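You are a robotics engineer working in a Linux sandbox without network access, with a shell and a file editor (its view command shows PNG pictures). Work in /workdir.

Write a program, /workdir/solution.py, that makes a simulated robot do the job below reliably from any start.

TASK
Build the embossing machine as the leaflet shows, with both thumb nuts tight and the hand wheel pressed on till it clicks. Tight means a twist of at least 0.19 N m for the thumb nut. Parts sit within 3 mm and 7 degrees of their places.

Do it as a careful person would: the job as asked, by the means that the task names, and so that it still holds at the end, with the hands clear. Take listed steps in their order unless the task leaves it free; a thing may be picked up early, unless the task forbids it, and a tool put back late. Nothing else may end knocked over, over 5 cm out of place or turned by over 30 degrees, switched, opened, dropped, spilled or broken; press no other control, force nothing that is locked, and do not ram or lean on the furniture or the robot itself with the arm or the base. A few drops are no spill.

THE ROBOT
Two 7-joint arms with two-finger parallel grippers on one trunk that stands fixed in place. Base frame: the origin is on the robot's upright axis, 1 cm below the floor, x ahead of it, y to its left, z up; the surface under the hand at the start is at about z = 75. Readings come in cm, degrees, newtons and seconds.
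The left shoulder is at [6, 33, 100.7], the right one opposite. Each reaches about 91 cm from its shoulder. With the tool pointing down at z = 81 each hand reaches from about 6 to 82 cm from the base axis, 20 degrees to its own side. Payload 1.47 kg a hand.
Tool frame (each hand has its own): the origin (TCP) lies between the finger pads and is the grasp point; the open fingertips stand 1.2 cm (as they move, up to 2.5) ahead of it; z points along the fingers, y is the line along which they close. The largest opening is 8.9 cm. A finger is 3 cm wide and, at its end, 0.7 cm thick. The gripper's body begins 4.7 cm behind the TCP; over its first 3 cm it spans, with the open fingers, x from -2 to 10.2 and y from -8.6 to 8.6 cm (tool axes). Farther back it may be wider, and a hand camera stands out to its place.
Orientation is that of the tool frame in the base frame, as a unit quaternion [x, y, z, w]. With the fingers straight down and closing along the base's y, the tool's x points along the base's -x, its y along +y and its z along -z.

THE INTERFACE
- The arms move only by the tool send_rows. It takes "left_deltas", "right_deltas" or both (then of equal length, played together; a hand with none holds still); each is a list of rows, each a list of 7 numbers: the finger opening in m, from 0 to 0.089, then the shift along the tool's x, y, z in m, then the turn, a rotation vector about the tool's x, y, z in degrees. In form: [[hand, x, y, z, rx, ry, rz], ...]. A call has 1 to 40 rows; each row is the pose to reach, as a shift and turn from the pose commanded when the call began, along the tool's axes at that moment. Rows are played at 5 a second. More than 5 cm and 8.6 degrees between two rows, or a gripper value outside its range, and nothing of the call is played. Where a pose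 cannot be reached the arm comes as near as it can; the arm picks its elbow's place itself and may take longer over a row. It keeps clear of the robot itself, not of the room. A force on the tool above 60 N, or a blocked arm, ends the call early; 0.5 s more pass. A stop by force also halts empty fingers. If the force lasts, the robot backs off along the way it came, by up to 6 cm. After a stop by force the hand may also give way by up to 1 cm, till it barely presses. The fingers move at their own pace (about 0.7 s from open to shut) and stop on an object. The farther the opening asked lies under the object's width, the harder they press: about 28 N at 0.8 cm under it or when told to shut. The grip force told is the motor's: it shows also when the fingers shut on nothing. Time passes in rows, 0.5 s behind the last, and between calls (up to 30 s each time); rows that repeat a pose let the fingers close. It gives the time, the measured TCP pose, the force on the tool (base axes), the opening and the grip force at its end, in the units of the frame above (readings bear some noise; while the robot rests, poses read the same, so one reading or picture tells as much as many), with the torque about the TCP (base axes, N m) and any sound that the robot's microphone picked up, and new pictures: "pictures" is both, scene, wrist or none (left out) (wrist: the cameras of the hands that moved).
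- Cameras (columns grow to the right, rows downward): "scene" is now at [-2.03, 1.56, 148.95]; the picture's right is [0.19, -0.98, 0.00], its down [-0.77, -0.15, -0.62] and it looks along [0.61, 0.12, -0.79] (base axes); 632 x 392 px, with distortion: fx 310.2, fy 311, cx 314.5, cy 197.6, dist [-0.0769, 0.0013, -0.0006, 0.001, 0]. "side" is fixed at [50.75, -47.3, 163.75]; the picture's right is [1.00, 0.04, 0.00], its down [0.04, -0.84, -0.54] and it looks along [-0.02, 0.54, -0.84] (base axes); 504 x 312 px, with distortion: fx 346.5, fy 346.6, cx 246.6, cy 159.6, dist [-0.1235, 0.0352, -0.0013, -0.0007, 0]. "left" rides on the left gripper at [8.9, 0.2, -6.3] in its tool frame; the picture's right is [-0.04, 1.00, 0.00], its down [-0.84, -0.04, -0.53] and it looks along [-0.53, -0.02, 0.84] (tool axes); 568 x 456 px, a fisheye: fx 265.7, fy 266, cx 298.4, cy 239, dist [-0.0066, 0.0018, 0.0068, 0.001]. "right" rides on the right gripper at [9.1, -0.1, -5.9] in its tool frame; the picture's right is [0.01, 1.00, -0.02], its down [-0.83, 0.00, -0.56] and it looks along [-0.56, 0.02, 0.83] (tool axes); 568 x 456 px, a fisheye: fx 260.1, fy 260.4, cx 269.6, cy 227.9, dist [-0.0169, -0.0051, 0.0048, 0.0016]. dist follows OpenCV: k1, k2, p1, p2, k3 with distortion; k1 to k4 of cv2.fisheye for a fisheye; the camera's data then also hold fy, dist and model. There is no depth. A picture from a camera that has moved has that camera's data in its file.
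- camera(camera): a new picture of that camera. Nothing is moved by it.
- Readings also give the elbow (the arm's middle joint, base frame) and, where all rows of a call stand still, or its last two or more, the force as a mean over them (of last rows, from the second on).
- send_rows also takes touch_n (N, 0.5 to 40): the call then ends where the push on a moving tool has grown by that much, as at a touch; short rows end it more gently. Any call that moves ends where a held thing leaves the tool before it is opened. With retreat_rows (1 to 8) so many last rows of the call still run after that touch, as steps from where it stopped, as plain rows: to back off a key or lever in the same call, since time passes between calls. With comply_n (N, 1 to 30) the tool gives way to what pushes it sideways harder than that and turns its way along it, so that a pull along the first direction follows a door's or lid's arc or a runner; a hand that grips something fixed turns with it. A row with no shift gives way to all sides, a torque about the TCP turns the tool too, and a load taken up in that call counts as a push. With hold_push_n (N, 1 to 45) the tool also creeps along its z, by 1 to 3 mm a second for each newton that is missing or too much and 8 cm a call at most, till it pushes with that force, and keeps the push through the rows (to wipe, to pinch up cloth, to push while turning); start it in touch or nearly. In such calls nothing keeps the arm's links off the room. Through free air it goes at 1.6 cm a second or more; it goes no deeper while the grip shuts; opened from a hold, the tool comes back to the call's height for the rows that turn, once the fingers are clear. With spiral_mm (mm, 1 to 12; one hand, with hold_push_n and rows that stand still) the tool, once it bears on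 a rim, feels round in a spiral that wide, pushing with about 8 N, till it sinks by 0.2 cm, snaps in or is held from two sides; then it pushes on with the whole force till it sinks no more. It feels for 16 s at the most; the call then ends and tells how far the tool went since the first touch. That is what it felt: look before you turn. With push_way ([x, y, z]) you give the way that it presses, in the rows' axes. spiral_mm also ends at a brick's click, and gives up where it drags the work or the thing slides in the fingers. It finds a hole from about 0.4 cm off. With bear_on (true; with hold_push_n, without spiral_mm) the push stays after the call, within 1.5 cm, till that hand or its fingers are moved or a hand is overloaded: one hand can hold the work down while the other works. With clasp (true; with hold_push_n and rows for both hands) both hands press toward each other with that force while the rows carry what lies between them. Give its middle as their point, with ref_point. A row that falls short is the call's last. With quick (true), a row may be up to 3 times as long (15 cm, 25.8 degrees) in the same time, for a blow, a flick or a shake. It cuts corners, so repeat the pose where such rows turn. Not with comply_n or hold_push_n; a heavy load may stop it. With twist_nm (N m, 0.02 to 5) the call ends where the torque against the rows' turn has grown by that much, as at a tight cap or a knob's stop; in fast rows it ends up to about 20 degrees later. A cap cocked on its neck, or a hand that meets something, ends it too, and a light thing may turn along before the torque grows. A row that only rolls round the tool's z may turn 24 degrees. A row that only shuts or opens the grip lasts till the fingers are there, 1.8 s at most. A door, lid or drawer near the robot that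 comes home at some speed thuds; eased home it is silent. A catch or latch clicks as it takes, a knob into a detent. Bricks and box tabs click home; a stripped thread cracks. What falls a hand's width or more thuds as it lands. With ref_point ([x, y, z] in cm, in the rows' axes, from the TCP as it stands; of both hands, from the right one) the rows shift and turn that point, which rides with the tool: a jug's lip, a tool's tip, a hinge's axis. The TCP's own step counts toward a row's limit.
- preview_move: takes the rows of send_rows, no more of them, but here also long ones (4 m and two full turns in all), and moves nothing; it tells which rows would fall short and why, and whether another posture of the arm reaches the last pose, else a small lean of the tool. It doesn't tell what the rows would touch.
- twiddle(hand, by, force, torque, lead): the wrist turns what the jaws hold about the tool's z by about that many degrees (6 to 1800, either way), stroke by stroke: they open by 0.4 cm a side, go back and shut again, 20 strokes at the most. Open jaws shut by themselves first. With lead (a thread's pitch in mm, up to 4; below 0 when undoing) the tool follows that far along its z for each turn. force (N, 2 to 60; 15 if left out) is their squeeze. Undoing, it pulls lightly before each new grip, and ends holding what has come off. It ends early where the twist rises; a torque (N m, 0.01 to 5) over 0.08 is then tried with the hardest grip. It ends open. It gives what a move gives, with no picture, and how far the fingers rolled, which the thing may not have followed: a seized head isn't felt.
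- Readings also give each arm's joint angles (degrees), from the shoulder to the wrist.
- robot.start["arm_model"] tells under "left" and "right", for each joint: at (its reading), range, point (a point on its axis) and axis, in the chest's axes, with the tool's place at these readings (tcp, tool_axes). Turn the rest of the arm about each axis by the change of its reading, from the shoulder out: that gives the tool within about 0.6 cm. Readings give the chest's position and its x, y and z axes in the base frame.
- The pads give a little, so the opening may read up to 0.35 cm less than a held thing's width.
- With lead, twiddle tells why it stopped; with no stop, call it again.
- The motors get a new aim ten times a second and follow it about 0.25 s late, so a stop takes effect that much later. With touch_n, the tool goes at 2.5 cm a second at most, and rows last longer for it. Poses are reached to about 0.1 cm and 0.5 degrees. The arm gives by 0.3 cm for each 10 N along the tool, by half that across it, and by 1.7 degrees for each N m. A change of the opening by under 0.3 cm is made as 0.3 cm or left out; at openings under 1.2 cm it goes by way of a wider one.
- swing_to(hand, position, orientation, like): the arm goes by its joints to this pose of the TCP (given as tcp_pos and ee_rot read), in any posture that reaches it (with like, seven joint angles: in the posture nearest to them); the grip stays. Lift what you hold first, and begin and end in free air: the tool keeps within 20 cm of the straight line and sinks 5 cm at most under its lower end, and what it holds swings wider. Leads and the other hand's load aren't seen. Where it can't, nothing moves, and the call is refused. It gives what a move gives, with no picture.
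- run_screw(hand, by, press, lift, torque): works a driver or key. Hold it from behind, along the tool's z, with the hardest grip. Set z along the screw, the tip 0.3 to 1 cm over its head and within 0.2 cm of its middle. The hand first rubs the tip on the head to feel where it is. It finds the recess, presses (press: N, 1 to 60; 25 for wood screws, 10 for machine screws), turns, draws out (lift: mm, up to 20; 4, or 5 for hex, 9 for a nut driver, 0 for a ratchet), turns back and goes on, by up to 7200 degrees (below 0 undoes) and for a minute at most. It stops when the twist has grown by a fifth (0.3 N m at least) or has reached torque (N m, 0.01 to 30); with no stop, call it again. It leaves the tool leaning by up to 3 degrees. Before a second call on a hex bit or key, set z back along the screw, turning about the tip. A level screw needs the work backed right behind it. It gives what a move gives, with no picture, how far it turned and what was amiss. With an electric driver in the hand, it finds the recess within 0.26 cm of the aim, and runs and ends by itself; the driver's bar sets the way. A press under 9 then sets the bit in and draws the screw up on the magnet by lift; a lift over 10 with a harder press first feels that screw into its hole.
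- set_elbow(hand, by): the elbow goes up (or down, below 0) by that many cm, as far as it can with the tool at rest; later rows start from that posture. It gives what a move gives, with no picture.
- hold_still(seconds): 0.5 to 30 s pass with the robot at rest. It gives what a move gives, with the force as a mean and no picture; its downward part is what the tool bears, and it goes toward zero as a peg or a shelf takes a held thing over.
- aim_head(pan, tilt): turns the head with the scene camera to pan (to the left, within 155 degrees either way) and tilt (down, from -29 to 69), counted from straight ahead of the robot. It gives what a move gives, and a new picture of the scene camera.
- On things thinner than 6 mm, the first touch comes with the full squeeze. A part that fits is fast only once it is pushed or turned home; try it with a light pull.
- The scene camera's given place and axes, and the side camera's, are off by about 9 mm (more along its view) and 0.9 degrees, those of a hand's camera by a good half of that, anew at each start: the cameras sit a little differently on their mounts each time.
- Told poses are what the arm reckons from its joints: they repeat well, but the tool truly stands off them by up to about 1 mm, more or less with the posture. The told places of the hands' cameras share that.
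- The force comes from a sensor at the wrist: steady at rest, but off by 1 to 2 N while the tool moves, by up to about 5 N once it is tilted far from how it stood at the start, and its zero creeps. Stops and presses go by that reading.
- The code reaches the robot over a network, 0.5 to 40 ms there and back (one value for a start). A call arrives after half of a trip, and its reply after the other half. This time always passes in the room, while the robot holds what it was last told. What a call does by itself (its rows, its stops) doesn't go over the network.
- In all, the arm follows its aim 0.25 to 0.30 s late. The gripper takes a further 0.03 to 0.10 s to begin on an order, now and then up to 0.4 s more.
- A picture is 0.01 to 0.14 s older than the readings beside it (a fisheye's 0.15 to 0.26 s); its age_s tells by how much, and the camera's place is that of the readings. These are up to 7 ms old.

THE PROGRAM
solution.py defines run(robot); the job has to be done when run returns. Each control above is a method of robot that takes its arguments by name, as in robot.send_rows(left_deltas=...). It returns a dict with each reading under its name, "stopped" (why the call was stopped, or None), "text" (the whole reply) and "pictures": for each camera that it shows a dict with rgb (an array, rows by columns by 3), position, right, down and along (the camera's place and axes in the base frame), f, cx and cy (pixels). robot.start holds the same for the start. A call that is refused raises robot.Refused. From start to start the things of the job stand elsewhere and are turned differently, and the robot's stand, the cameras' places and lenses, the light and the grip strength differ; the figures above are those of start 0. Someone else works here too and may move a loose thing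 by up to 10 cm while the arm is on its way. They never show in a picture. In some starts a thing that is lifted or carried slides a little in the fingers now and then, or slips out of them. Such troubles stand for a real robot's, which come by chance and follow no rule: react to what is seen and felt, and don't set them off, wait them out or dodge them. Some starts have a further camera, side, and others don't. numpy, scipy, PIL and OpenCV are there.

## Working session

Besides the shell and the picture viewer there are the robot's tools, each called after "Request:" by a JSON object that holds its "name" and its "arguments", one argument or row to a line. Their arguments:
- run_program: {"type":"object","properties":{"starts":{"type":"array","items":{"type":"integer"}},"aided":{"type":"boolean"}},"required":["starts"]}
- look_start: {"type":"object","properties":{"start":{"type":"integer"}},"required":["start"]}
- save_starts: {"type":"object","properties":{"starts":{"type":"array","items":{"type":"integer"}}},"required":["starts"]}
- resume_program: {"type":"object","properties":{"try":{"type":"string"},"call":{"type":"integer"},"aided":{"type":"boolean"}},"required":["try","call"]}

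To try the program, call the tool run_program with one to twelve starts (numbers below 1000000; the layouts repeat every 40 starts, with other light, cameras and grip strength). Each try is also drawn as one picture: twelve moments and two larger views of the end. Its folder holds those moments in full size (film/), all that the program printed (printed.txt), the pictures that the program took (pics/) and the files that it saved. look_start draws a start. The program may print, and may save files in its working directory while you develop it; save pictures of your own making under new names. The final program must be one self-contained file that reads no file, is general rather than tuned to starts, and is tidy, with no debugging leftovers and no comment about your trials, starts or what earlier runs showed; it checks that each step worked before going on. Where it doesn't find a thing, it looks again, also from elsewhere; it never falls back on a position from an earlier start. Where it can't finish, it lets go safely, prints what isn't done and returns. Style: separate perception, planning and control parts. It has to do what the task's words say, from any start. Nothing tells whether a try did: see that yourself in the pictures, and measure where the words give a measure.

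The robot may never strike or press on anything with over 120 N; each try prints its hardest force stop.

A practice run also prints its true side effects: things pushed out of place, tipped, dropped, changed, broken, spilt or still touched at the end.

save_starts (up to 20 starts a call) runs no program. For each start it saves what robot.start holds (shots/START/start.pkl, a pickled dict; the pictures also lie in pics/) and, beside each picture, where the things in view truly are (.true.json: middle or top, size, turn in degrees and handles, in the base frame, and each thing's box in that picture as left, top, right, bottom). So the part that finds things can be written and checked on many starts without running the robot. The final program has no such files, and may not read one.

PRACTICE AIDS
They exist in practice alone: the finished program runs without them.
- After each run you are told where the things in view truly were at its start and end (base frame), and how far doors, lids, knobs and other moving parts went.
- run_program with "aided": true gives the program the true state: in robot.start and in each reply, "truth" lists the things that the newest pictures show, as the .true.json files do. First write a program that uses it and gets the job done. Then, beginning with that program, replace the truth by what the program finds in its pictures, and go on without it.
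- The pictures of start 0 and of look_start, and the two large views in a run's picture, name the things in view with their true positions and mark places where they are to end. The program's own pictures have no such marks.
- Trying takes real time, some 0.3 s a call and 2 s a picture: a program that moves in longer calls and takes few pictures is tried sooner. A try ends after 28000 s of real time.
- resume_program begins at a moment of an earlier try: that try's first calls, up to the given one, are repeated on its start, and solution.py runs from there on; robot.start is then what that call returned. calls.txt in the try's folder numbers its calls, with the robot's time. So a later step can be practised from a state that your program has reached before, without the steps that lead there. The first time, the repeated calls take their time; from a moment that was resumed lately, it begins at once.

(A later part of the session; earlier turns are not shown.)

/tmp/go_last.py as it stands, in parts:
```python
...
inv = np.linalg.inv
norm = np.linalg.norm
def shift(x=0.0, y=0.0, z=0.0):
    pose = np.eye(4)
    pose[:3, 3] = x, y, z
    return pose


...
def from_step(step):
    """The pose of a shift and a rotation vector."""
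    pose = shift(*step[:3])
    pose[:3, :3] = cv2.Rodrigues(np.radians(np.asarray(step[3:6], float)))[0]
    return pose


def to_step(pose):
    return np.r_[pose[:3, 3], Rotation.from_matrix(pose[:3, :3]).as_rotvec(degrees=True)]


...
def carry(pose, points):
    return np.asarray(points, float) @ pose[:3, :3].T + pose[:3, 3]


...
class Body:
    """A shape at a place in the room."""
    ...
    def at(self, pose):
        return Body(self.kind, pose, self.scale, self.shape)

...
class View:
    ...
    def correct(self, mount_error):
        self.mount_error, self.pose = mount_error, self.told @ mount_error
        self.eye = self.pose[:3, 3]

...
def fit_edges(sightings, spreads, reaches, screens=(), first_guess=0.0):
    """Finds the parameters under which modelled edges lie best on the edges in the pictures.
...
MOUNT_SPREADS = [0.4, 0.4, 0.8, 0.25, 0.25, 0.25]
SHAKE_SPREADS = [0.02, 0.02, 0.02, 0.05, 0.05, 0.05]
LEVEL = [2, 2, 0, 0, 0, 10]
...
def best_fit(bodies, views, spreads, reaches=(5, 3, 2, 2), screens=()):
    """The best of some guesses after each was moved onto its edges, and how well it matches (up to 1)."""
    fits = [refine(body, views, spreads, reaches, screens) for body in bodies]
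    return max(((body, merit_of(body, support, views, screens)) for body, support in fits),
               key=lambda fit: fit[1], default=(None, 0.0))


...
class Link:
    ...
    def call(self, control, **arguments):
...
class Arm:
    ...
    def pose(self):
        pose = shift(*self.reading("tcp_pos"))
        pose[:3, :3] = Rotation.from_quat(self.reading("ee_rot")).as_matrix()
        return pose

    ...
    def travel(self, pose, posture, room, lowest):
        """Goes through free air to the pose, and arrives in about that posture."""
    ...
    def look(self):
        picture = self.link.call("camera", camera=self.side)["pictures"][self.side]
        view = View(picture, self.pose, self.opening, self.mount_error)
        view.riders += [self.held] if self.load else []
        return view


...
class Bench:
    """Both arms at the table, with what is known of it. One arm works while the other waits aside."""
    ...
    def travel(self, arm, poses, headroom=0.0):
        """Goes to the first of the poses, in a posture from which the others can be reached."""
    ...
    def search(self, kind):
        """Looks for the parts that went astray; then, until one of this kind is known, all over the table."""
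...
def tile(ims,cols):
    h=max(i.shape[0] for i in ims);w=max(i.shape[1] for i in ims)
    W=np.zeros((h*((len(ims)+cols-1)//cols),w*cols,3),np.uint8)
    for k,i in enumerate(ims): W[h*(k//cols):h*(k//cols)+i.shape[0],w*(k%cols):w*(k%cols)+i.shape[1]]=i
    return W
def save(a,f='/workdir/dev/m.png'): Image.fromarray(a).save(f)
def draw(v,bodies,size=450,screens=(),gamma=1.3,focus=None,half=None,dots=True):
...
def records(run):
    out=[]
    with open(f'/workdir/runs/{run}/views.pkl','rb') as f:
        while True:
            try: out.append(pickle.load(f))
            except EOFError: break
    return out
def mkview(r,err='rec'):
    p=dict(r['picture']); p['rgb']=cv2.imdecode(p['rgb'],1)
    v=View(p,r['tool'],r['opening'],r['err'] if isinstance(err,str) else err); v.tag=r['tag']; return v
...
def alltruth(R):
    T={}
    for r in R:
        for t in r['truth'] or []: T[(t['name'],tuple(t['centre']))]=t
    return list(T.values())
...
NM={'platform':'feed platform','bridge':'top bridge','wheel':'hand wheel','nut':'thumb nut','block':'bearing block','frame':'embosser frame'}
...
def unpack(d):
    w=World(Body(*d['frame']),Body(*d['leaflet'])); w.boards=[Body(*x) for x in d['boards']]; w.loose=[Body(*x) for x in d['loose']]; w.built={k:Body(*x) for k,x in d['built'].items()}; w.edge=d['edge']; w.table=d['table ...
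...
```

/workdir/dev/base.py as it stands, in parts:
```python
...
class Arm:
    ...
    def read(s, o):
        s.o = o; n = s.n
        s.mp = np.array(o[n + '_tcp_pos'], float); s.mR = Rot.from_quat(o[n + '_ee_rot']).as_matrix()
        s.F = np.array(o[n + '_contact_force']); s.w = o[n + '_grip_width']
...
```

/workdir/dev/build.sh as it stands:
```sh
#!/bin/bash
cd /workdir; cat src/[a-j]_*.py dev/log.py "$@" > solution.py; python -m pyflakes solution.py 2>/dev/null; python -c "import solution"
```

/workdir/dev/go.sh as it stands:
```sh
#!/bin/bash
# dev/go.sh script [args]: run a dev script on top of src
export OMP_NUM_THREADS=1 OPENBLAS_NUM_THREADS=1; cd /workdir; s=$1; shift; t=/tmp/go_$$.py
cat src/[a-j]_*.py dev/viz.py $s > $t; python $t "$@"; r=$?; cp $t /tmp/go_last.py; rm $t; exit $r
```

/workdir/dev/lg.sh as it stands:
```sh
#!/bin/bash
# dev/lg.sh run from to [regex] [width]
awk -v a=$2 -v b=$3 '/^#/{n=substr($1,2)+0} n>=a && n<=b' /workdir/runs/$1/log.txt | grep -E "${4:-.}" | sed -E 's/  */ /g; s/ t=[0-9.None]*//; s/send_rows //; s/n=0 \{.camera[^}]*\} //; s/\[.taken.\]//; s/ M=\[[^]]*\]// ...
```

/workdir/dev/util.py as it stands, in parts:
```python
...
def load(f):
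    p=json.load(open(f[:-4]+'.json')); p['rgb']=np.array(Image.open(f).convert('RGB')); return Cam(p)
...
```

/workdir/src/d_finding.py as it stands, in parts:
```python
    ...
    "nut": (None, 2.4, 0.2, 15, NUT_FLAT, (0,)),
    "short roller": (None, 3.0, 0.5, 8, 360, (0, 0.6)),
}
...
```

View /workdir/dev/m.png

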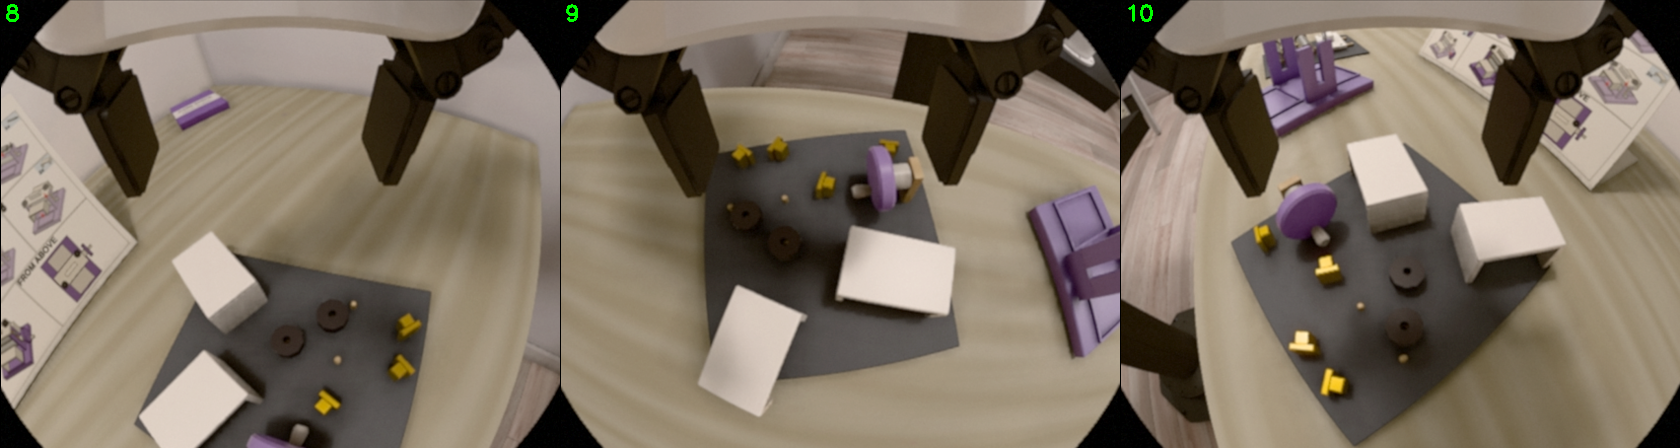

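```bash
cd /workdir && cat dev/viz.py; ls runs | tail -70 | tr '\n' ' '; du -sh runs; cat dev/mkset.py dev/e1.py
```

```text
import json,glob,pickle,time,sys
from PIL import Image
np.set_printoptions(precision=3,suppress=True,linewidth=170)
def loadpic(f):
    p=json.load(open(f[:-4]+'.json')); p['rgb']=np.array(Image.open(f).convert('RGB')); return p
def tile(ims,cols):
    h=max(i.shape[0] for i in ims);w=max(i.shape[1] for i in ims)
    W=np.zeros((h*((len(ims)+cols-1)//cols),w*cols,3),np.uint8)
    for k,i in enumerate(ims): W[h*(k//cols):h*(k//cols)+i.shape[0],w*(k%cols):w*(k%cols)+i.shape[1]]=i
    return W
def save(a,f='/workdir/dev/m.png'): Image.fromarray(a).save(f)
def draw(v,bodies,size=450,screens=(),gamma=1.3,focus=None,half=None,dots=True):
    outs=[v.outline(b,screens)[1] for b in bodies]
    if isinstance(focus,str): c=np.array(v.rgb.shape[1::-1])/2; h=c[0]
    elif focus is not None: c=v.pixels(np.asarray(focus,float)); h=half
    else:
        P=outs[0] if len(outs[0]) else np.array([[0,0],[568,456.]]); c=(P.min(0)+P.max(0))/2; h=half or np.ptp(P,axis=0).max()/2+10
    k=size/(2*h); sg=-1 if v.fisheye else 1
    M=np.array([[sg*k,0,size/2-sg*k*c[0]],[0,sg*k,size/2-sg*k*c[1]]])
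    im=cv2.warpAffine((255*(v.rgb/255)**(1/gamma)).astype(np.uint8),M,(size,size),flags=cv2.INTER_CUBIC)
    for n,P in enumerate(outs if dots else []):
        for p in P@M[:,:2].T+M[:,2]:
            if k>1.5: cv2.circle(im,(int(p[0]*16),int(p[1]*16)),14,[(0,255,0),(255,0,0),(0,255,255),(255,255,0)][n%4],-1,cv2.LINE_AA,4)
            elif 0<=p[0]<size-1 and 0<=p[1]<size-1: im[int(p[1]+.5),int(p[0]+.5)]=[(0,255,0),(255,0,0),(0,255,255),(255,255,0)][n%4]
    return im
def truth(s):
    th={}
    for f in glob.glob(f'/workdir/shots/{s}/pics/*.true.json'):
        for t in json.load(open(f))['things']: th[(t['name'],tuple(t['centre']))]=t
    return list(th.values())

def records(run):
    out=[]
    with open(f'/workdir/runs/{run}/views.pkl','rb') as f:
        while True:
            try: out.append(pickle.load(f))
            except EOFError: break
    return out
def mkview(r,err='rec'):
    p=dict(r['picture']); p['rgb']=cv2.imdecode(p['rgb'],1)
    v=View(p,r['tool'],r['opening'],r['err'] if isinstance(err,str) else err); v.tag=r['tag']; return v
def raw(r):
    im=cv2.imdecode(r['picture']['rgb'],1)
    return np.ascontiguousarray(im[::-1,::-1]) if r['tool'] is not None else im
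def alltruth(R):
    T={}
    for r in R:
        for t in r['truth'] or []: T[(t['name'],tuple(t['centre']))]=t
    return list(T.values())
def named(T,n): return [t for t in T if t['name']==n]
SETS=[r.split('/')[-1] for r in sorted(glob.glob('/workdir/runs/01[01]_*'))]
def dataset(run):
    R=records(run); T=alltruth(R); have={t['name'] for t in T}; T+=[t for t in truth(int(run.split('start')[1])%40) if t['name'] not in have]
    E,F,s=pickle.load(open('/workdir/dev/cal5.pkl','rb'))[run]
    V=[mkview(r,None if r['tool'] is None else E[r['tag']=='right']) for r in R]
    return V,T,Body('frame',F,s)
def tbody(t,kind,s=1.): return Body(kind,shift(*t['centre'][:2],t['foot_top_z'][0])@turn('z',t['yaw']),s)
NM={'platform':'feed platform','bridge':'top bridge','wheel':'hand wheel','nut':'thumb nut','block':'bearing block','frame':'embosser frame'}
def pack(w):
    b=lambda x:(x.kind,x.pose,x.scale)
    return dict(frame=b(w.frame),leaflet=b(w.leaflet),boards=[b(x) for x in w.boards],loose=[b(x) for x in w.loose],built={k:b(x) for k,x in w.built.items()},edge=w.edge,table=w.table)
def unpack(d):
    w=World(Body(*d['frame']),Body(*d['leaflet'])); w.boards=[Body(*x) for x in d['boards']]; w.loose=[Body(*x) for x in d['loose']]; w.built={k:Body(*x) for k,x in d['built'].items()}; w.edge=d['edge']; w.table=d['table']; return w
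def reaches_of(n):
    s=pickle.load(open(f'/workdir/shots/{n%40}/start.pkl','rb')); chest=shift(*s['chest position']); chest[:3,:3]=np.array(s['chest axes']).T
    return {k:Reach(s['arm_model'][k],chest) for k in ('left','right')}
def topview(w,P,g=None,k=4):
    im=np.full((100*k//2+60,130*k,3),255,np.uint8); px=lambda p:(int((65-p[1])*k),int((98-p[0])*k))
    for b in w.things()+([w.frame.at(g)] if g is not None else []):
        for s in b.shape.solids:
            c=cv2.convexHull(np.array([px(p) for p in carry(b.placement,s)])); cv2.polylines(im,[c],True,(255,0,0) if g is not None and b.pose is g else (0,0,0),1)
    p,n=w.edge; t=np.array([-n[1],n[0],0]); cv2.line(im,px(p-70*t),px(p+70*t),(0,150,0),1)
    for r in P.reaches.values():
        for h,col in((3,(0,0,255)),(16,(0,200,255))):
            R=max(d for d in np.arange(50,80,.25) if r.slack(shift(r.shoulder[0]+d,r.shoulder[1],w.table+h)@TOOL_DOWN)>.8); cv2.circle(im,px(r.shoulder),int(R*k),col,1)
    return im
note=lambda *a: print(">>",*a) if "-v" in sys.argv else None
015_start2 016_start2 017_start2 018_start2 019_start2 020_start16 020_start18 020_start19 020_start6 020_start8 020_start9 021_start8 022_start18 023_start9 024_start1 024_start10 024_start11 024_start14 024_start15 024_start26 024_start38 024_start39 025_start1 025_start14 025_start15 025_start26 026_start12 026_start13 026_start14 026_start17 026_start21 026_start22 026_start23 026_start3 026_start4 026_start7 027_start0 027_start2 027_start22 027_start24 027_start25 027_start27 027_start28 027_start29 027_start30 027_start7 028_start22 029_start22 030_start7 031_start22 032_start0 032_start22 032_start31 032_start32 032_start33 032_start34 032_start35 032_start36 032_start37 032_start7 033_start45 033_start46 033_start48 033_start49 033_start56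 033_start58 033_start59 033_start60 033_start78 033_start79 6.6G	runs
# collects recorded pick sightings and load views with truth -> /tmp/sets/run.pkl
import re,os
os.makedirs('/tmp/sets',exist_ok=True)
for d in sorted(glob.glob('runs/'+sys.argv[1]+'_*')):
    run=d[5:]; R=None; since=[]; prev=None; picks=[]; loads=[]
    if not os.path.exists(d+'/views.pkl'): continue
    R=records(run)
    for l in open(d+'/log.txt'):
        m=re.search(r' camera .* view (\d+)',l)
        if m: since.append(int(m.group(1)))
        if l.startswith('>> sight'):
            kind=re.match(r'>> sight ([a-z ]+) ',l).group(1)
            if len(since)==1 and prev and prev[0]==kind: picks.append((kind,prev[1][-2:]+since))
            prev=(kind,since); since=[]
        if l.startswith('>> load'): loads.append(since[-1])
    need={i for _,I in picks for i in I}|set(loads)
    pickle.dump(dict(picks=picks,loads=loads,R={i:R[i] for i in need}),open(f'/tmp/sets/{run}.pkl','wb'))
def joint(body,views,screens,spreads,own,reaches=(3,2,2)):
    pivot=shift(*body.middle); local=inv(pivot)@body.pose
    def moved(v,k): return body.at(shift(*v[6+3*k:9+3*k])@pivot@from_step(v[:6])@local)
    v,s=fit_edges(lambda v:[(w,moved(v,k)) for k,w in enumerate(views)],spreads+[own]*3*len(views),reaches,screens)
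    return moved(v,len(views)-1),s
rows=[]
for f in sorted(glob.glob('/tmp/sets/*.pkl')):
    D=pickle.load(open(f,'rb'))
    for kind,I in D['picks']:
        if kind!='block': continue
        r=D['R'][I[-1]]; w=unpack(r['state']); V=[mkview(D['R'][i]) for i in I]
        p=min((p for p in w.loose if p.kind==kind),key=lambda p:norm(p.middle-carry(V[-1].tool,(0,0,5)))); w.loose.remove(p)
        T=[t for t in r['truth'] or [] if t['name']==NM[kind] and norm(p.middle-t['centre'])<.5 and t['tilt'] in(0,180)]
        if not T or tilt(p.pose)>5: continue
        t=T[0]; err=lambda b:np.r_[norm((np.array(t['centre'])-b.middle)[:2]),t['centre'][2]-b.middle[2],wrap(t['yaw']-heading(b.pose),90)]
        a,m=refit_part(p,V,w); S=w.things()
        b=refine(a,V,[2,2,.1,0,0,10],(3,2,2),S)[0]
        c=joint(a,V,S,[2,2,.1,0,0,10],.03)[0]
        d=joint(a,V,S,[2,2,.1,0,0,10],.06,(4,3,2,2))[0]
        rows.append(np.r_[err(p),err(a),err(b),err(c),err(d)])
        if abs(rows[-1][2::3][1:]).max()>4: print(f[10:-4],I,rows[-1][2::3].round(1),rows[-1][1::3].round(2))
rows=np.array(rows); print(len(rows)); print('rms',np.sqrt((rows**2).mean(0)).reshape(-1,3).T); print('max',abs(rows).max(0).reshape(-1,3).T)
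```

```bash
cd /workdir && for d in runs/02[4-7]_* runs/03[23]_*; do echo -n "$(basename $d | sed 's/_start/:/') "; awk '/=====/{exit} /^>> (found|board )/' $d/log.txt | sed -E 's/, [0-9]+, \[[^]]*\]\)//g; s/>> (found )?//; s/[][(,]//g; s/short roller/r/; s/platform/p/; s/wheel/w/; s/block/b/; s/nut/n/; s/bridge/br/; s/board/B/; s/0\././g' | tr '\n' ' '; echo; done
```

```text
024:1 
024:10 
024:11 
024:14 
024:15 
024:26 
024:38 
024:39 
025:1 B .46 p .75 .72 w .63 b .62 .62 .61 .6 n .59 .52 B .45 br .76 r .59 .56 
025:14 B .4 p .76 .72 w .6 b .7 .62 .53 .47 n .54 .5 B .39 br .79 r .54 .51 
025:15 B .01 B .02 B .44 p .89 .79 w .57 b .69 .68 .66 .58 n .7 .67 B .36 br .78 r .52 .51 
025:26 B .3 p .7 .67 w .69 b .62 .58 .56 .52 n .58 .42 B .35 br .56 r .5 .45 
026:12 B .28 p .75 .56 w .54 b .49 .45 .45 .4 n .58 .53 B .4 br .72 r .57 .56 
026:13 B .35 p .87 .79 w .63 b .63 .63 .53 .51 n .6 .59 B .34 br .84 r .58 .55 
026:14 B .35 p .82 .76 w .68 b .69 .6 .58 .49 n .6 .49 B .37 br .79 r .53 .52 
026:17 B .27 p .73 .64 w .65 b .55 .52 .48 .45 n .6 .54 B .39 br .75 r .55 .44 
026:21 B .32 p .71 .64 w .57 b .71 .61 .49 .48 n .68 .51 B .4 br .71 r .54 .52 
026:22 B .39 p .74 .61 w .63 b .7 .61 .55 .52 n .74 .58 B .32 br .73 r .54 .51 
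026:23 B .27 p .57 .47 w .34 b .59 .42 .36 .33 n .54 .47 B .37 br .64 r .54 .52 
026:3 B .36 p .78 .66 w .6 b .65 .64 .62 .52 n .6 .6 B .14 B .4 p .77 .76 w .65 b .67 .6 .5 .49 n .63 .61 B .44 br .73 r .59 .58 
026:4 B .45 p .8 .76 w .73 b .7 .62 .59 .56 n .71 .67 B .34 br .72 r .56 .45 
026:7 B .38 p .66 .62 w .48 b .55 .53 .41 .4 n .53 .45 B .43 br .79 r .62 .58 
027:0 B .36 p .8 .77 w .75 b .73 .63 .63 .56 n .6 .58 B .32 br .73 r .55 .51 
027:2 B .35 p .8 .78 w .59 b .59 .56 .53 .46 n .63 .6 B .27 br .71 r .45 .44 
027:22 B .38 p .59 .56 w .55 b .67 .54 .52 .49 n .7 .56 B .3 br .73 r .57 .5 
027:24 B .28 p .73 .71 w .6 b .68 .53 .51 .48 n .69 .41 B .41 br .61 r .57 .53 
027:25 B .35 p .68 .65 w .63 b .56 .5 .49 .49 n .52 .49 B .42 br .59 r .55 .53 
027:27 B .34 p .8 .78 w .61 b .55 .5 .49 .38 n .62 .56 B .3 br .83 r .57 .46 
027:28 B .37 p .72 .59 w .54 b .59 .58 .52 .33 n .52 .46 B .37 br .76 r .54 .53 
027:29 B .4 p .87 .78 w .53 b .64 .62 .59 .48 n .59 .55 B .33 br .83 r .56 .52 
027:30 B .42 p .77 .74 w .61 b .64 .57 .51 .48 n .62 .59 B .41 br .82 r .64 .58 
027:7 B .46 p .8 .75 w .59 b .66 .61 .59 .54 n .6 .54 B .44 br .78 r .61 .54 
032:0 B .33 p .75 .7 w .58 b .72 .59 .58 .48 n .69 .55 B .38 br .72 r .55 .51 
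032:22 B .37 p .7 .69 w .62 b .72 .7 .66 .65 n .75 .68 B .27 br .77 r .54 .5 
032:31 B .4 p .62 .59 w .57 b .52 .46 .46 .36 n .52 .51 B .4 br .77 r .57 .49 
032:32 B .33 p .78 .76 w .76 b .75 .72 .54 .49 n .5 .44 B .38 br .77 r .53 .47 
032:33 B .38 p .79 .69 w .57 b .59 .52 .52 .5 n .56 .51 B .33 br .72 r .51 .37 
032:34 B .37 p .72 .7 w .73 b .74 .71 .69 .6 n .64 .63 B .34 br .77 r .56 .52 
032:35 B .35 p .81 .71 w .58 b .68 .64 .59 .48 n .58 .47 B .29 br .78 r .5 .47 
032:36 B .29 p .72 .67 w .57 b .76 .52 .51 .42 n .63 .5 B .39 br .79 r .61 .58 
032:37 B .46 p .87 .7 w .58 b .68 .65 .58 .53 n .65 .62 B .54 br .77 r .6 .6 
032:7 B .38 p .76 .74 w .57 b .62 .58 .52 .39 n .52 .5 B .43 br .81 r .58 .55 
033:45 B .25 p .55 .54 w .46 b .5 .49 .38 .3 n .57 .42 B .34 br .75 r .56 .42 
033:46 B .33 p .65 .65 w .52 b .48 .44 .42 .28 n .48 .46 B .36 br .73 r .56 .52 
033:48 B .36 p .73 .63 w .58 b .62 .54 .44 .38 n .57 .57 B .45 br .76 r .62 .58 
033:49 B .38 p .76 .69 w .63 b .63 .6 .55 .48 n .56 .52 B .28 br .8 r .51 .45 
033:56 B .37 p .7 .7 w .66 b .61 .57 .56 .47 n .66 .56 B .47 br .75 r .59 .56 
033:58 B .27 p .68 .59 w .5 b .64 .49 .36 .31 n .44 .4 B .38 br .85 r .53 .5 
033:59 B .4 p .82 .69 w .71 b .72 .71 .69 .67 n .63 .6 B .39 br .85 r .58 .57 
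033:60 B .38 p .75 .72 w .73 b .68 .65 .46 .44 n .59 .58 B .35 br .77 r .59 .52 
033:78 B .41 p .85 .76 w .68 b .69 .67 .62 .45 n .63 .23 B .33 br .84 r .58 .55 
033:79 B .27 p .51 .4 w .31 b .42 .35 .35 .27 n .37 .13 B .46 br .69 r .6 .53 
```

```bash
cd /workdir && cat > /tmp/a.py <<'E'
R=records('033_start79'); w=unpack(R[11]['state']); V=[mkview(R[i]) for i in (8,9,10)]
print(to_step(R[8]['err']),to_step(R[11]['err']),w.scale)
ims=[draw(v,w.loose+w.boards,560,focus=[69,-9,76],half=110) for v in V]
save(tile(ims,3))
E
dev/go.sh /tmp/a.py
```

```text
[-0.282  0.373 -0.145 -0.154 -0.368  0.096] [-0.134  0.379  0.465  0.465 -0.445  0.31 ] 0.9876322258353385
```

View /workdir/dev/m.png

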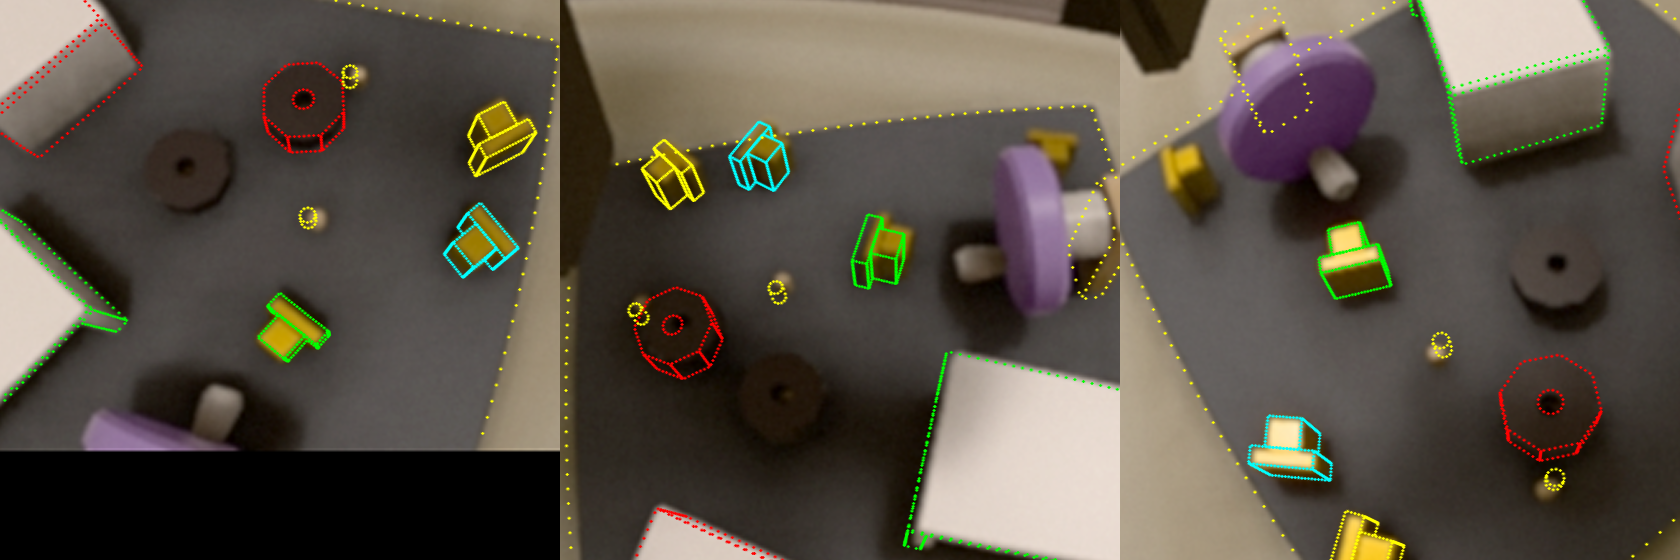

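```bash
cd /workdir && cat > dev/mksurv.py <<'E'
# survey views + state + truth -> /tmp/surv/run.pkl
import re,os
os.makedirs('/tmp/surv',exist_ok=True)
for d in sorted(glob.glob('runs/'+sys.argv[1]+'_*')):
    run=d[5:]; n=0; found=False
    for l in open(d+'/log.txt'):
        m=re.search(r' camera .* view (\d+)',l)
        if m: n=int(m.group(1))
        found|=l.startswith('>> found')
        if '=====' in l: call=int(re.search(r'call (\d+)',l).group(1)); break
    if not found: continue
    R=[]
    with open(d+'/views.pkl','rb') as f:
        for _ in range(n+1): R.append(pickle.load(f))
    pickle.dump(dict(R=R,state=pickle.load(open(f'{d}/state_{call}.pkl','rb'))),open(f'/tmp/surv/{run}.pkl','wb'))
E
dev/go.sh dev/mksurv.py '0[23][2-7]'; ls /tmp/surv | wc -l
cat > dev/c1.py <<'E'
def calibrate2(bodies, views_by_hand, reaches):
    listed = [(hand, view) for hand, views in enumerate(views_by_hand) for view in views]
    def split(values):
        steps = [from_step(step) for step in values[2:].reshape(-1, 6)]
        moved = [Body(body.kind, shift(*body.pose[:3,3]) @ shift(z=values[1]) @ step @ shift(*-body.pose[:3,3]) @ body.pose, body.scale + values[0]) for body, step in zip(bodies, steps)]
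        return moved, steps[len(bodies):], steps[-len(listed):]
    def sightings(values):
        moved, mounts, shakes = split(values)
        pairs = []
        for (hand, view), shake in zip(listed, shakes):
            lens, told = view.pose @ inv(mounts[hand]), inv(view.told)
            pairs += [(view, body.at(lens @ shake @ told @ body.pose)) for body,b0 in zip(moved,bodies) if norm(b0.middle-view.eye)<33]+ [(view, view.pads.at(lens @ told @ view.tool))]
        return pairs
    spreads = [0.1, 2] + sum(([2,2,0 if b.kind=='frame' else 0.05 if b.radius<3 else .3,0,0,9] for b in bodies),[]) + MOUNT_SPREADS * len(views_by_hand) + SHAKE_SPREADS * len(listed)
    guess = np.concatenate([np.zeros(2+6*len(bodies)), *(to_step(views[0].mount_error) for views in views_by_hand), np.zeros(6 * len(listed))])
    values, support = fit_edges(sightings, spreads, reaches, first_guess=guess)
    moved, mounts, _ = split(values)
    for hand, view in listed:
        view.correct(mounts[hand])
    return moved, support
def errs(bs,T):
    out=[]
    for b in bs:
        t=[t for t in T if t['name']==NM.get(b.kind,b.kind)]
        if t: out.append(min((np.array(x['centre'])-b.middle for x in t),key=norm))
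    return np.array(out)
for f in sorted(glob.glob('/tmp/surv/'+sys.argv[1]+'.pkl')):
    D=pickle.load(open(f,'rb')); R=D['R']; w=unpack(D['state']); T=alltruth(R)
    V=[[mkview(r,D['state']['arms'][s]['mount_error']) for r in R if r['tool'] is not None and r['tag']==s] for s in ('left','right')]
    def merits(bs):
        out=[]
        for b in bs[1:]:
            vs=sorted(V[0]+V[1],key=lambda v:norm(carry(v.pose,(0,0,24))-b.middle))[:3]
            out.append(best_fit([b],vs,LEVEL,(3,2,2),[o for o in bs if o is not b])[1])
        return np.array(out)
    bs=[w.frame]+w.loose; m0=merits(bs); e0=errs(bs,T); old=[v[0].mount_error for v in V]; t=time.time()
    bs2,s=calibrate2(bs,V,(5,4,3,2,2)); t=time.time()-t; m1=merits(bs2); e1=errs(bs2,T)
    print(f[10:-4],f'{t:.0f}s',f'merit {m0.mean():.2f}/{m0.min():.2f}->{m1.mean():.2f}/{m1.min():.2f}',f'xy {np.sqrt((e0[:,:2]**2).mean()):.3f}->{np.sqrt((e1[:,:2]**2).mean()):.3f} z {e0[:,2].mean():.2f}->{e1[:,2].mean():.2f} ds {bs2[0].scale-w.scale:.3f}',*[to_step(inv(o)@v[0].mount_error).round(2) for o,v in zip(old,V)],flush=True)
E
dev/go.sh dev/c1.py '033*'
```

```text
44
033_start45 4s merit 0.51/0.39->0.55/0.46 xy 0.109->0.082 z 0.12->0.15 ds 0.001 [ 0.02  0.01  0.02  0.03 -0.04  0.05] [ 0.01 -0.01 -0.01 -0.02  0.01  0.12]
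033_start46 4s merit 0.52/0.39->0.56/0.42 xy 0.069->0.058 z 0.08->0.05 ds 0.001 [-0.02  0.   -0.01 -0.02  0.03 -0.07] [-0.    0.    0.   -0.03  0.04  0.09]
033_start48 4s merit 0.57/0.35->0.59/0.38 xy 0.084->0.080 z 0.10->0.13 ds 0.001 [ 0.04 -0.   -0.    0.02 -0.16  0.07] [ 0.02 -0.    0.    0.01 -0.03  0.13]
033_start49 4s merit 0.61/0.48->0.64/0.51 xy 0.093->0.086 z 0.09->0.10 ds -0.000 [ 0.01  0.01 -0.02  0.07 -0.05  0.  ] [-0.03 -0.02  0.01 -0.04  0.1   0.05]
033_start56 4s merit 0.62/0.54->0.62/0.53 xy 0.085->0.074 z 0.04->0.07 ds 0.001 [ 0.03 -0.01 -0.01  0.04 -0.11  0.  ] [ 0.02  0.   -0.02 -0.01 -0.05  0.05]
033_start58 3s merit 0.54/0.36->0.56/0.40 xy 0.081->0.077 z 0.01->0.03 ds 0.001 [ 0.02  0.    0.    0.02 -0.09  0.1 ] [ 0.03  0.01 -0.02  0.02 -0.16  0.03]
033_start59 4s merit 0.69/0.58->0.70/0.58 xy 0.048->0.033 z 0.05->0.03 ds -0.002 [-0.03 -0.01  0.01 -0.06  0.1  -0.15] [-0.03 -0.02  0.01 -0.04  0.12 -0.13]
033_start60 4s merit 0.62/0.45->0.63/0.45 xy 0.113->0.110 z 0.05->0.10 ds 0.001 [ 0.01 -0.01  0.01 -0.02 -0.04  0.01] [ 0.01 -0.03  0.01 -0.05 -0.06  0.01]
033_start78 3s merit 0.67/0.46->0.67/0.50 xy 0.057->0.041 z -0.01->0.05 ds 0.003 [-0.    0.04 -0.03  0.12 -0.03 -0.04] [-0.02 -0.02  0.    0.01  0.04 -0.05]
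033_start79 3s merit 0.47/0.35->0.46/0.31 xy 0.094->0.081 z 0.05->0.08 ds -0.001 [ 0.03 -0.01  0.01 -0.01 -0.08  0.06] [ 0.   -0.02  0.01  0.01  0.09  0.  ]
```

```bash
cd /workdir && dev/lg.sh 033_start79 22 32 . 200; cat > dev/c2.py <<'E'
import re
for f in sorted(glob.glob('/tmp/surv/'+sys.argv[1]+'.pkl')):
    run=f[10:-4]; prev={}; last=''
    for l in open(f'runs/{run}/log.txt'):
        m=re.search(r' camera .* view (\d+)',l)
        if m: prev[int(m.group(1))]=last
        elif l.startswith('#'): last=l
    D=pickle.load(open(f,'rb')); R=D['R']; w=unpack(D['state']); bs=[w.frame]+w.loose
    for i,r in enumerate(R):
        if r['tool'] is None or r['tag']!='right': continue
        v=mkview(r,D['state']['arms'][r['tag']]['mount_error']); near=[b for b in bs if norm(b.middle-v.eye)<33]
        c=shift(*v.eye+v.pose[:3,2]*(w.table+2-v.eye[2])/v.pose[2,2])
        val,s=fit_edges(lambda x:[(v,b.at(c@from_step(x)@inv(c)@b.pose)) for b in near],[1,1,1,.1,.1,2],(6,4,3,2,2))
        print(run,i,prev[i].split()[2],r['picture'].get('age_s'),val.round(2),round(s,2),re.search(r'q=\[.*?\]',prev[i]).group(0))
E
dev/go.sh dev/c2.py '033_start[47][59]'
```

```text
#22 right n=39 p=[32.08, -41.98, 112.08] F=[-0.36, 0.2, -0.02] w=8.83/0.1 q=[8, -40, -16, 124, -11, 95, -107] 
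#23 swing_to right n=0 p=[32.04, -42.01, 112.03] F=[0.1, 0.0, 0.1] w=8.83/0.0 q=[-16, -38, -2, 124, -1, 93, -119] 
#24 aim_head right n=0 {'pan': 19.96, 'tilt': 47.0} p=[32.02, -42.01, 112.05] F=[0.1, 0.1, -0.3] w=8.83/0.0 q=[-16, -38, -2, 124, -1, 93, -119] 
>> boards 0.51
#25 right n=30 p=[73.4, -12.24, 92.49] F=[0.18, 0.55, -0.31] w=8.83/0.1 q=[8, 39, 12, 74, -8, 53, -121] 
#26 camera right view 8 
#27 right n=23 p=[72.18, -6.28, 89.17] F=[-0.12, 0.33, -0.26] w=8.83/0.1 q=[28, 42, -9, 74, 8, 49, -4] 
#28 camera right view 9 
#29 right n=23 p=[71.85, -9.88, 88.79] F=[-0.21, 0.19, -0.27] w=8.83/0.1 q=[30, 58, -26, 46, 22, 80, 110] 
#30 swing_to right n=0 p=[71.8, -9.9, 88.73] F=[0.0, 0.1, -1.1] w=8.83/0.0 q=[19, 55, 0, 48, 0, 77, 118] 
#31 camera right view 10 
>> board 0.27
>> found platform [(0.51, 2, [73.3, -0.6, 77.1]), (0.4, 6, [81.9, -8.5, 76.8])]
>> found wheel [(0.31, 0, [66.5, -3.7, 78.3])]
>> found block [(0.42, 0, [65.4, -13.5, 76.0]), (0.35, 0, [67.1, -16.5, 76.0]), (0.35, 0, [67.7, -8.1, 76.0]), (0.27, 90, [75.5, -0.1, 75.8])]
>> found nut [(0.37, 0, [72.4, -13.5, 75.8]), (0.13, 90, [68.0, -4.8, 76.3])]
#32 right n=31 p=[32.13, -42.07, 112.11] F=[-0.15, -0.18, -0.39] w=8.83/0.1 q=[-3, -38, -10, 124, -6, 94, 125] 
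033_start45 4 swing_to 0.178 [ 0.1  -0.02 -0.07 -0.05 -0.02 -0.11] 0.74 q=[44, 14, 2, 117, 0, 18, -91]
033_start45 5 send_rows 0.198 [-0.02  0.05  0.08  0.05  0.02  0.05] 0.77 q=[49, 49, -7, 59, 6, 72, -34]
033_start45 6 swing_to 0.204 [ 0.04 -0.03 -0.01  0.01 -0.01 -0.12] 0.7 q=[45, 56, 0, 44, 0, 80, 118]
033_start45 8 swing_to 0.194 [ 0.05 -0.    0.02 -0.04 -0.03  0.11] 0.68 q=[24, 37, 0, 74, 0, 69, 121]
033_start45 9 swing_to 0.186 [-0.02  0.11 -0.03 -0.1  -0.07  0.14] 0.57 q=[21, 32, 1, 82, 0, 66, -30]
033_start45 10 swing_to 0.186 [-0.02 -0.01 -0.03 -0.04 -0.    0.04] 0.57 q=[22, 37, -2, 74, 1, 69, -122]
033_start49 4 swing_to 0.188 [ 0.05 -0.02 -0.02 -0.05 -0.01 -0.06] 0.76 q=[32, 11, 2, 118, 1, 21, -92]
033_start49 5 send_rows 0.195 [ 0.02  0.05  0.05 -0.03  0.12  0.01] 0.77 q=[38, 47, -8, 60, 5, 74, -34]
033_start49 6 swing_to 0.214 [-0.05 -0.01 -0.05 -0.06  0.05 -0.03] 0.72 q=[33, 53, -1, 46, 1, 81, 118]
033_start49 8 send_rows 0.187 [ 0.07 -0.03  0.02 -0.01 -0.05 -0.1 ] 0.65 q=[16, 30, -1, 87, 0, 63, 121]
033_start49 9 swing_to 0.195 [ 0.01  0.03 -0.01  0.16  0.01 -0.04] 0.69 q=[13, 25, 1, 94, 0, 61, -31]
033_start49 10 swing_to 0.216 [-0.04  0.    0.02  0.03  0.04  0.09] 0.71 q=[12, 30, 2, 87, -1, 63, -121]
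033_start79 4 swing_to 0.235 [ 0.04  0.06 -0.    0.05 -0.01  0.09] 0.7 q=[45, 32, 0, 90, -1, 29, 92]
033_start79 5 swing_to 0.233 [-0.01 -0.07  0.   -0.09  0.13 -0.01] 0.84 q=[41, 60, 2, 43, -1, 62, -62]
033_start79 6 swing_to 0.218 [-0.15  0.2  -0.06 -0.07 -0.03  0.37] 0.69 q=[44, 56, 2, 50, -2, 60, -148]
033_start79 8 send_rows 0.234 [-0.01 -0.01  0.01 -0.01 -0.   -0.04] 0.56 q=[8, 39, 12, 74, -8, 53, -121]
033_start79 9 send_rows 0.238 [-0.1   0.19  0.    0.02 -0.01 -0.25] 0.49 q=[28, 42, -9, 74, 8, 49, -4]
033_start79 10 swing_to 0.224 [ 0.02 -0.01 -0.08 -0.01 -0.   -0.15] 0.47 q=[19, 55, 0, 48, 0, 77, 118]
```

```bash
cd /workdir && cat dev/resume.sh; cat /tmp/one.py; cat > /tmp/st.py <<'E'
def run(robot):
    bench=Bench(robot); arm=bench.arms['right']; link=bench.link
    R=[]
    with open('/workdir/runs/033_start79/views.pkl','rb') as f:
        for _ in range(11): R.append(_pk.load(f))
    for i in (9,10,8,9,6,5,4,6):
        bench.travel(arm,[R[i]['tool']]); p=arm.pose
        arm.look(); link.call('hold_still',seconds=0.5); print(i,to_step(inv(p)@arm.pose)); arm.look(); link.call('hold_still',seconds=1.0); print(i,to_step(inv(p)@arm.pose)); arm.look()
E
python - <<'E'
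import pickle,numpy as np
R=[]
with open('/workdir/runs/033_start79/views.pkl','rb') as f:
    for _ in range(11): R.append(pickle.load(f))
s=open('/tmp/st.py').read()
a=s.index('    R=[]'); b=s.index('    for i in (9')
s=s[:a]+'    R='+repr({i:{'tool':R[i]['tool'].tolist()} for i in (4,5,6,8,9,10)})+'\n'+s[b:].replace("[R[i]['tool']]","[np.array(R[i]['tool'])]")
open('/tmp/st.py','w').write(s)
E
dev/build.sh /tmp/st.py
```

```text
#!/bin/bash
# dev/resume.sh run call script : build a solution.py that restores the state and runs script's go(builder, *extra)
cd /workdir; python - "$1" "$2" > /tmp/restore.py <<'P'
import sys,base64,zlib
d=base64.b64encode(zlib.compress(open(f'runs/{sys.argv[1]}/state_{sys.argv[2]}.pkl','rb').read()))
print(f'''
def run(robot):
    import base64, zlib
    d = _pk.loads(zlib.decompress(base64.b64decode({d!r}))); _N[0] = {sys.argv[2]} + 1
    robot.start.update(robot.hold_still(seconds=0.5)); robot.start['arm_model'] = d['model']
    bench = Bench(robot); w = bench.world = World(Body(*d['frame']), Body(*d['leaflet']))
    w.boards = [Body(*x) for x in d['boards']]; w.loose = [Body(*x) for x in d['loose']]; w.built = {{k: Body(*x) for k, x in d['built'].items()}}; w.edge = d['edge']; w.table = d['table']
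    for s, a in d['arms'].items():
        bench.arms[s].__dict__.update(a); bench.arms[s].load = a['load'] and Body(*a['load'])
    bench.parked = {{bench.arms[s] for s in d['parked']}}
    B = Builder(bench); B.open_seats = [s for s in B.open_seats if s.name not in w.built or s.name == d['name']]
    go(B, *d['extra'])
''')
P
dev/build.sh /tmp/restore.py $3
def go(B, *extra):
    print(B.bench.link.persist(B.open_seats[0].name, lambda: B.complete(B.open_seats[0]), 6))
```

Request:
{"name": "resume_program", "arguments": {
  "try": "033_start79",
  "call": 26,
  "aided": true
}}

```text
start 79: the program ran to its end; ended at 161 s after 56 calls; force stops 0; side effects: none; picture: runs/034_start79/film.png
truly, at the start (base frame, cm): long roller middle [57.3, 44.0, 77.2], turned 13.0 degrees; short roller middle [63.3, 46.2, 77.2], turned 13.0 degrees; top bridge middle [68.9, 48.6, 77.1], turned 99.0 degrees; bearing block middle [67.6, -7.9, 76.1], turned 94.0 degrees; bearing block middle [62.1, -3.8, 76.1], turned 16.0 degrees; bearing block middle [65.4, -13.4, 76.1], turned 80.0 degrees; bearing block middle [67.1, -16.5, 76.1], turned -21.0 degrees; feed platform middle [73.3, -0.5, 77.1], turned 97.0 degrees; feed platform middle [82.1, -8.4, 77.1], turned 177.0 degrees; thumb nut middle [73.5, -9.3, 75.8], turned 126.0 degrees; thumb nut middle [72.4, -13.4, 75.8], turned -166.0 degrees; hand wheel middle [66.6, -3.7, 78.3], turned 117.0 degrees; embosser frame middle [64.6, 23.4, 80.3], turned -54.0 degrees
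truly, at the end (base frame, cm): long roller middle [57.3, 44.0, 77.2], turned 13.0 degrees; short roller middle [63.3, 46.2, 77.2], turned 13.0 degrees; top bridge middle [68.9, 48.6, 77.1], turned 99.0 degrees; bearing block middle [67.6, -7.9, 76.1], turned 94.0 degrees; bearing block middle [62.1, -3.8, 76.1], turned 16.0 degrees; bearing block middle [65.4, -13.4, 76.1], turned 80.0 degrees; bearing block middle [67.1, -16.5, 76.1], turned -21.0 degrees; feed platform middle [73.3, -0.5, 77.1], turned 97.0 degrees; feed platform middle [82.1, -8.4, 77.1], turned 177.0 degrees; thumb nut middle [73.5, -9.3, 75.8], turned 126.0 degrees; thumb nut middle [72.4, -13.4, 75.8], turned -166.0 degrees; hand wheel middle [66.6, -3.7, 78.3], turned 117.0 degrees; embosser frame middle [64.6, 23.4, 80.3], turned -54.0 degrees; roller board middle [64.5, 46.2, 75.6], turned -77.0 degrees; fittings board middle [72.2, -7.0, 77.1], turned -63.0 degrees; embosser leaflet middle [101.6, 19.6, 87.8], turned -74.0 degrees
9 [ 0.01  0.   -0.02  0.09  0.13  0.01]
9 [ 0.01  0.   -0.02  0.09  0.13  0.01]
10 [ 0.01  0.04  0.06 -0.15  0.17  0.  ]
10 [ 0.01  0.04  0.05  0.01  0.16 -0.  ]
8 [-0.01 -0.    0.   -0.    0.   -0.  ]
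8 [-0.01 -0.    0.   -0.    0.   -0.  ]
9 [-0.01  0.01  0.04  0.   -0.    0.  ]
9 [-0.01  0.01  0.04  0.   -0.    0.  ]
6 [ 0.02 -0.    0.05  0.12  0.    0.1 ]
6 [ 0.02 -0.    0.05  0.    0.   -0.  ]
5 [ 0.   -0.01 -0.    0.    0.    0.  ]
5 [ 0.   -0.01 -0.    0.    0.    0.  ]
4 [ 0.02  0.05  0.04 -0.   -0.    0.  ]
4 [ 0.02  0.04  0.03 -0.   -0.    0.  ]
6 [ 0.02  0.03  0.02 -0.    0.    0.  ]
6 [ 0.02  0.02  0.02 -0.    0.    0.  ]
```

```bash
cd /workdir && cat > /tmp/a.py <<'E'
D=pickle.load(open('/tmp/surv/033_start79.pkl','rb')); w=unpack(D['state']); bs=[w.frame]+w.loose
for i,r in enumerate(records('034_start79')):
    v=mkview(r,D['state']['arms'][r['tag']]['mount_error']); near=[b for b in bs if norm(b.middle-v.eye)<33]
    c=shift(*v.eye+v.pose[:3,2]*(w.table+2-v.eye[2])/v.pose[2,2])
    val,s=fit_edges(lambda x:[(v,b.at(c@from_step(x)@inv(c)@b.pose)) for b in near],[1,1,1,.1,.1,2],(6,4,3,2,2))
    print(i,r['picture'].get('age_s'),val.round(2),round(s,2),to_step(inv(v.tool)@v.told).round(2))
print({k:v for k,v in r['picture'].items() if k!='rgb'})
E
dev/go.sh /tmp/a.py; grep -E "swing|send" runs/034_start79/log.txt | sed -E 's/F=.*q=/q=/'
```

```text
0 0.218 [-0.02  0.2  -0.    0.02  0.01 -0.12] 0.5 [  8.41   0.22  -5.75 -24.14 -27.04  90.63]
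1 0.218 [-0.03  0.21 -0.02  0.03  0.01 -0.16] 0.49 [  8.42   0.2   -5.74 -24.3  -27.05  90.61]
2 0.233 [-0.02  0.21 -0.01  0.02  0.01 -0.13] 0.49 [  8.42   0.2   -5.74 -24.3  -27.05  90.61]
3 0.221 [ 0.17  0.02  0.03  0.    0.01 -0.28] 0.46 [  8.41   0.23  -5.76 -24.1  -27.1   90.59]
4 0.224 [ 0.06  0.14 -0.    0.02  0.01 -0.27] 0.47 [  8.4    0.23  -5.72 -24.16 -27.25  90.51]
5 0.239 [ 0.06  0.14  0.    0.02  0.01 -0.26] 0.46 [  8.4    0.22  -5.71 -24.27 -27.12  90.56]
6 0.214 [-0.14  0.01 -0.1  -0.02 -0.01  0.04] 0.56 [  8.39   0.24  -5.79 -24.29 -27.12  90.61]
7 0.227 [-0.06  0.03  0.01 -0.02 -0.   -0.01] 0.58 [  8.4    0.24  -5.78 -24.3  -27.16  90.6 ]
8 0.232 [-0.06  0.03  0.   -0.02 -0.   -0.02] 0.57 [  8.4    0.24  -5.78 -24.3  -27.16  90.6 ]
9 0.24 [-0.03  0.16 -0.03  0.03  0.01 -0.16] 0.5 [  8.39   0.23  -5.78 -24.13 -26.98  90.57]
10 0.22 [-0.05  0.21 -0.02  0.03  0.01 -0.08] 0.5 [  8.4    0.22  -5.78 -24.14 -27.03  90.57]
11 0.225 [-0.05  0.21 -0.03  0.03  0.01 -0.09] 0.5 [  8.4    0.22  -5.78 -24.14 -27.03  90.57]
12 0.239 [ 0.16 -0.03  0.21 -0.07 -0.06  0.12] 0.64 [  8.4    0.22  -5.76 -24.16 -27.17  90.61]
13 0.219 [ 0.09 -0.05  0.06 -0.09 -0.06  0.15] 0.65 [  8.41   0.21  -5.76 -24.25 -27.06  90.54]
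14 0.223 [ 0.09 -0.05  0.06 -0.08 -0.05  0.2 ] 0.66 [  8.41   0.23  -5.76 -24.14 -27.18  90.6 ]
15 0.231 [-0.04 -0.04  0.01 -0.09  0.13  0.05] 0.85 [  8.4    0.2   -5.74 -24.26 -27.08  90.6 ]
16 0.244 [-0.04 -0.04  0.01 -0.08  0.15  0.01] 0.84 [  8.39   0.2   -5.74 -24.26 -27.08  90.58]
17 0.215 [-0.04 -0.04  0.02 -0.09  0.15  0.01] 0.84 [  8.39   0.2   -5.74 -24.26 -27.08  90.58]
18 0.238 [ 0.01  0.16  0.05  0.05 -0.02  0.2 ] 0.68 [  8.4    0.24  -5.74 -24.16 -27.16  90.52]
19 0.241 [ 0.08  0.14  0.14  0.04 -0.02  0.11] 0.69 [  8.43   0.21  -5.72 -24.27 -27.15  90.55]
20 0.222 [ 0.08  0.14  0.14  0.04 -0.02  0.11] 0.69 [  8.44   0.21  -5.73 -24.26 -27.15  90.55]
21 0.217 [ 0.14 -0.05  0.03 -0.08 -0.06  0.23] 0.65 [  8.39   0.23  -5.75 -24.28 -27.13  90.56]
22 0.22 [ 0.1  -0.04  0.05 -0.08 -0.06  0.22] 0.67 [  8.39   0.21  -5.76 -24.27 -27.14  90.55]
23 0.225 [ 0.1  -0.05  0.05 -0.09 -0.06  0.16] 0.66 [  8.39   0.22  -5.75 -24.27 -27.14  90.55]
{'position': array([50.53, 18.03, 93.29]), 'right': array([-0.192,  0.973,  0.128]), 'down': array([0.711, 0.048, 0.701]), 'along': array([ 0.676,  0.226, -0.701]), 'f': 282.4, 'cx': 284.9, 'cy': 215.0, 'fy': 282.7, 'dist': array([-0.016,  0.01 ,  0.006,  0.002]), 'model': 'fisheye', 'age_s': 0.225}
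#1 t=83.8 send_rows right n=23 {} p=[72.13, -6.37, 89.11] q=[28, 42, -9, 74, 8, 49, -4] 
#7 t=91.8 send_rows right n=23 {} p=[71.83, -9.88, 88.74] q=[30, 58, -26, 46, 22, 80, 110] 
#8 t=93.1 swing_to right n=0 {} p=[71.84, -9.95, 88.77] q=[20, 55, 0, 47, 0, 78, 117] 
#14 t=104.5 send_rows right n=40 {} p=[73.4, -12.09, 92.38] q=[-9, 45, 40, 73, -31, 57, -104] 
#15 t=105.6 send_rows right n=3 {} p=[73.36, -12.29, 92.52] q=[-9, 45, 40, 73, -32, 58, -109] 
#16 t=107.2 swing_to right n=0 {} p=[73.35, -12.24, 92.47] q=[17, 38, 0, 74, 2, 53, -126] 
#22 t=115.2 send_rows right n=23 {} p=[72.28, -6.24, 89.2] q=[36, 44, -22, 74, 19, 50, -10] 
#23 t=116.5 swing_to right n=0 {} p=[72.2, -6.28, 89.22] q=[22, 42, 0, 74, 0, 49, 0] 
#29 t=125.3 send_rows right n=27 {} p=[59.63, 20.7, 89.62] q=[32, 58, 30, 49, -28, 62, -139] 
#30 t=126.6 swing_to right n=0 {} p=[59.69, 20.72, 89.65] q=[44, 56, 2, 49, -2, 60, -148] 
#36 t=133.3 send_rows right n=17 {} p=[63.35, 18.24, 88.24] q=[46, 60, -10, 44, 10, 61, -66] 
#42 t=142.5 send_rows right n=29 {} p=[57.06, 17.76, 94.11] q=[75, 38, -39, 88, 38, 35, 69] 
#43 t=144.0 swing_to right n=0 {} p=[57.12, 17.85, 94.12] q=[45, 32, 0, 90, -1, 28, 92] 
#49 t=155.4 send_rows right n=40 {} p=[59.64, 20.68, 89.73] q=[29, 60, 38, 49, -36, 64, -130] 
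#50 t=156.6 send_rows right n=3 {} p=[59.67, 20.73, 89.51] q=[29, 61, 38, 48, -37, 65, -136] 
#51 t=158.1 swing_to right n=0 {} p=[59.63, 20.69, 89.58] q=[44, 56, 2, 50, -2, 60, -148] 
```

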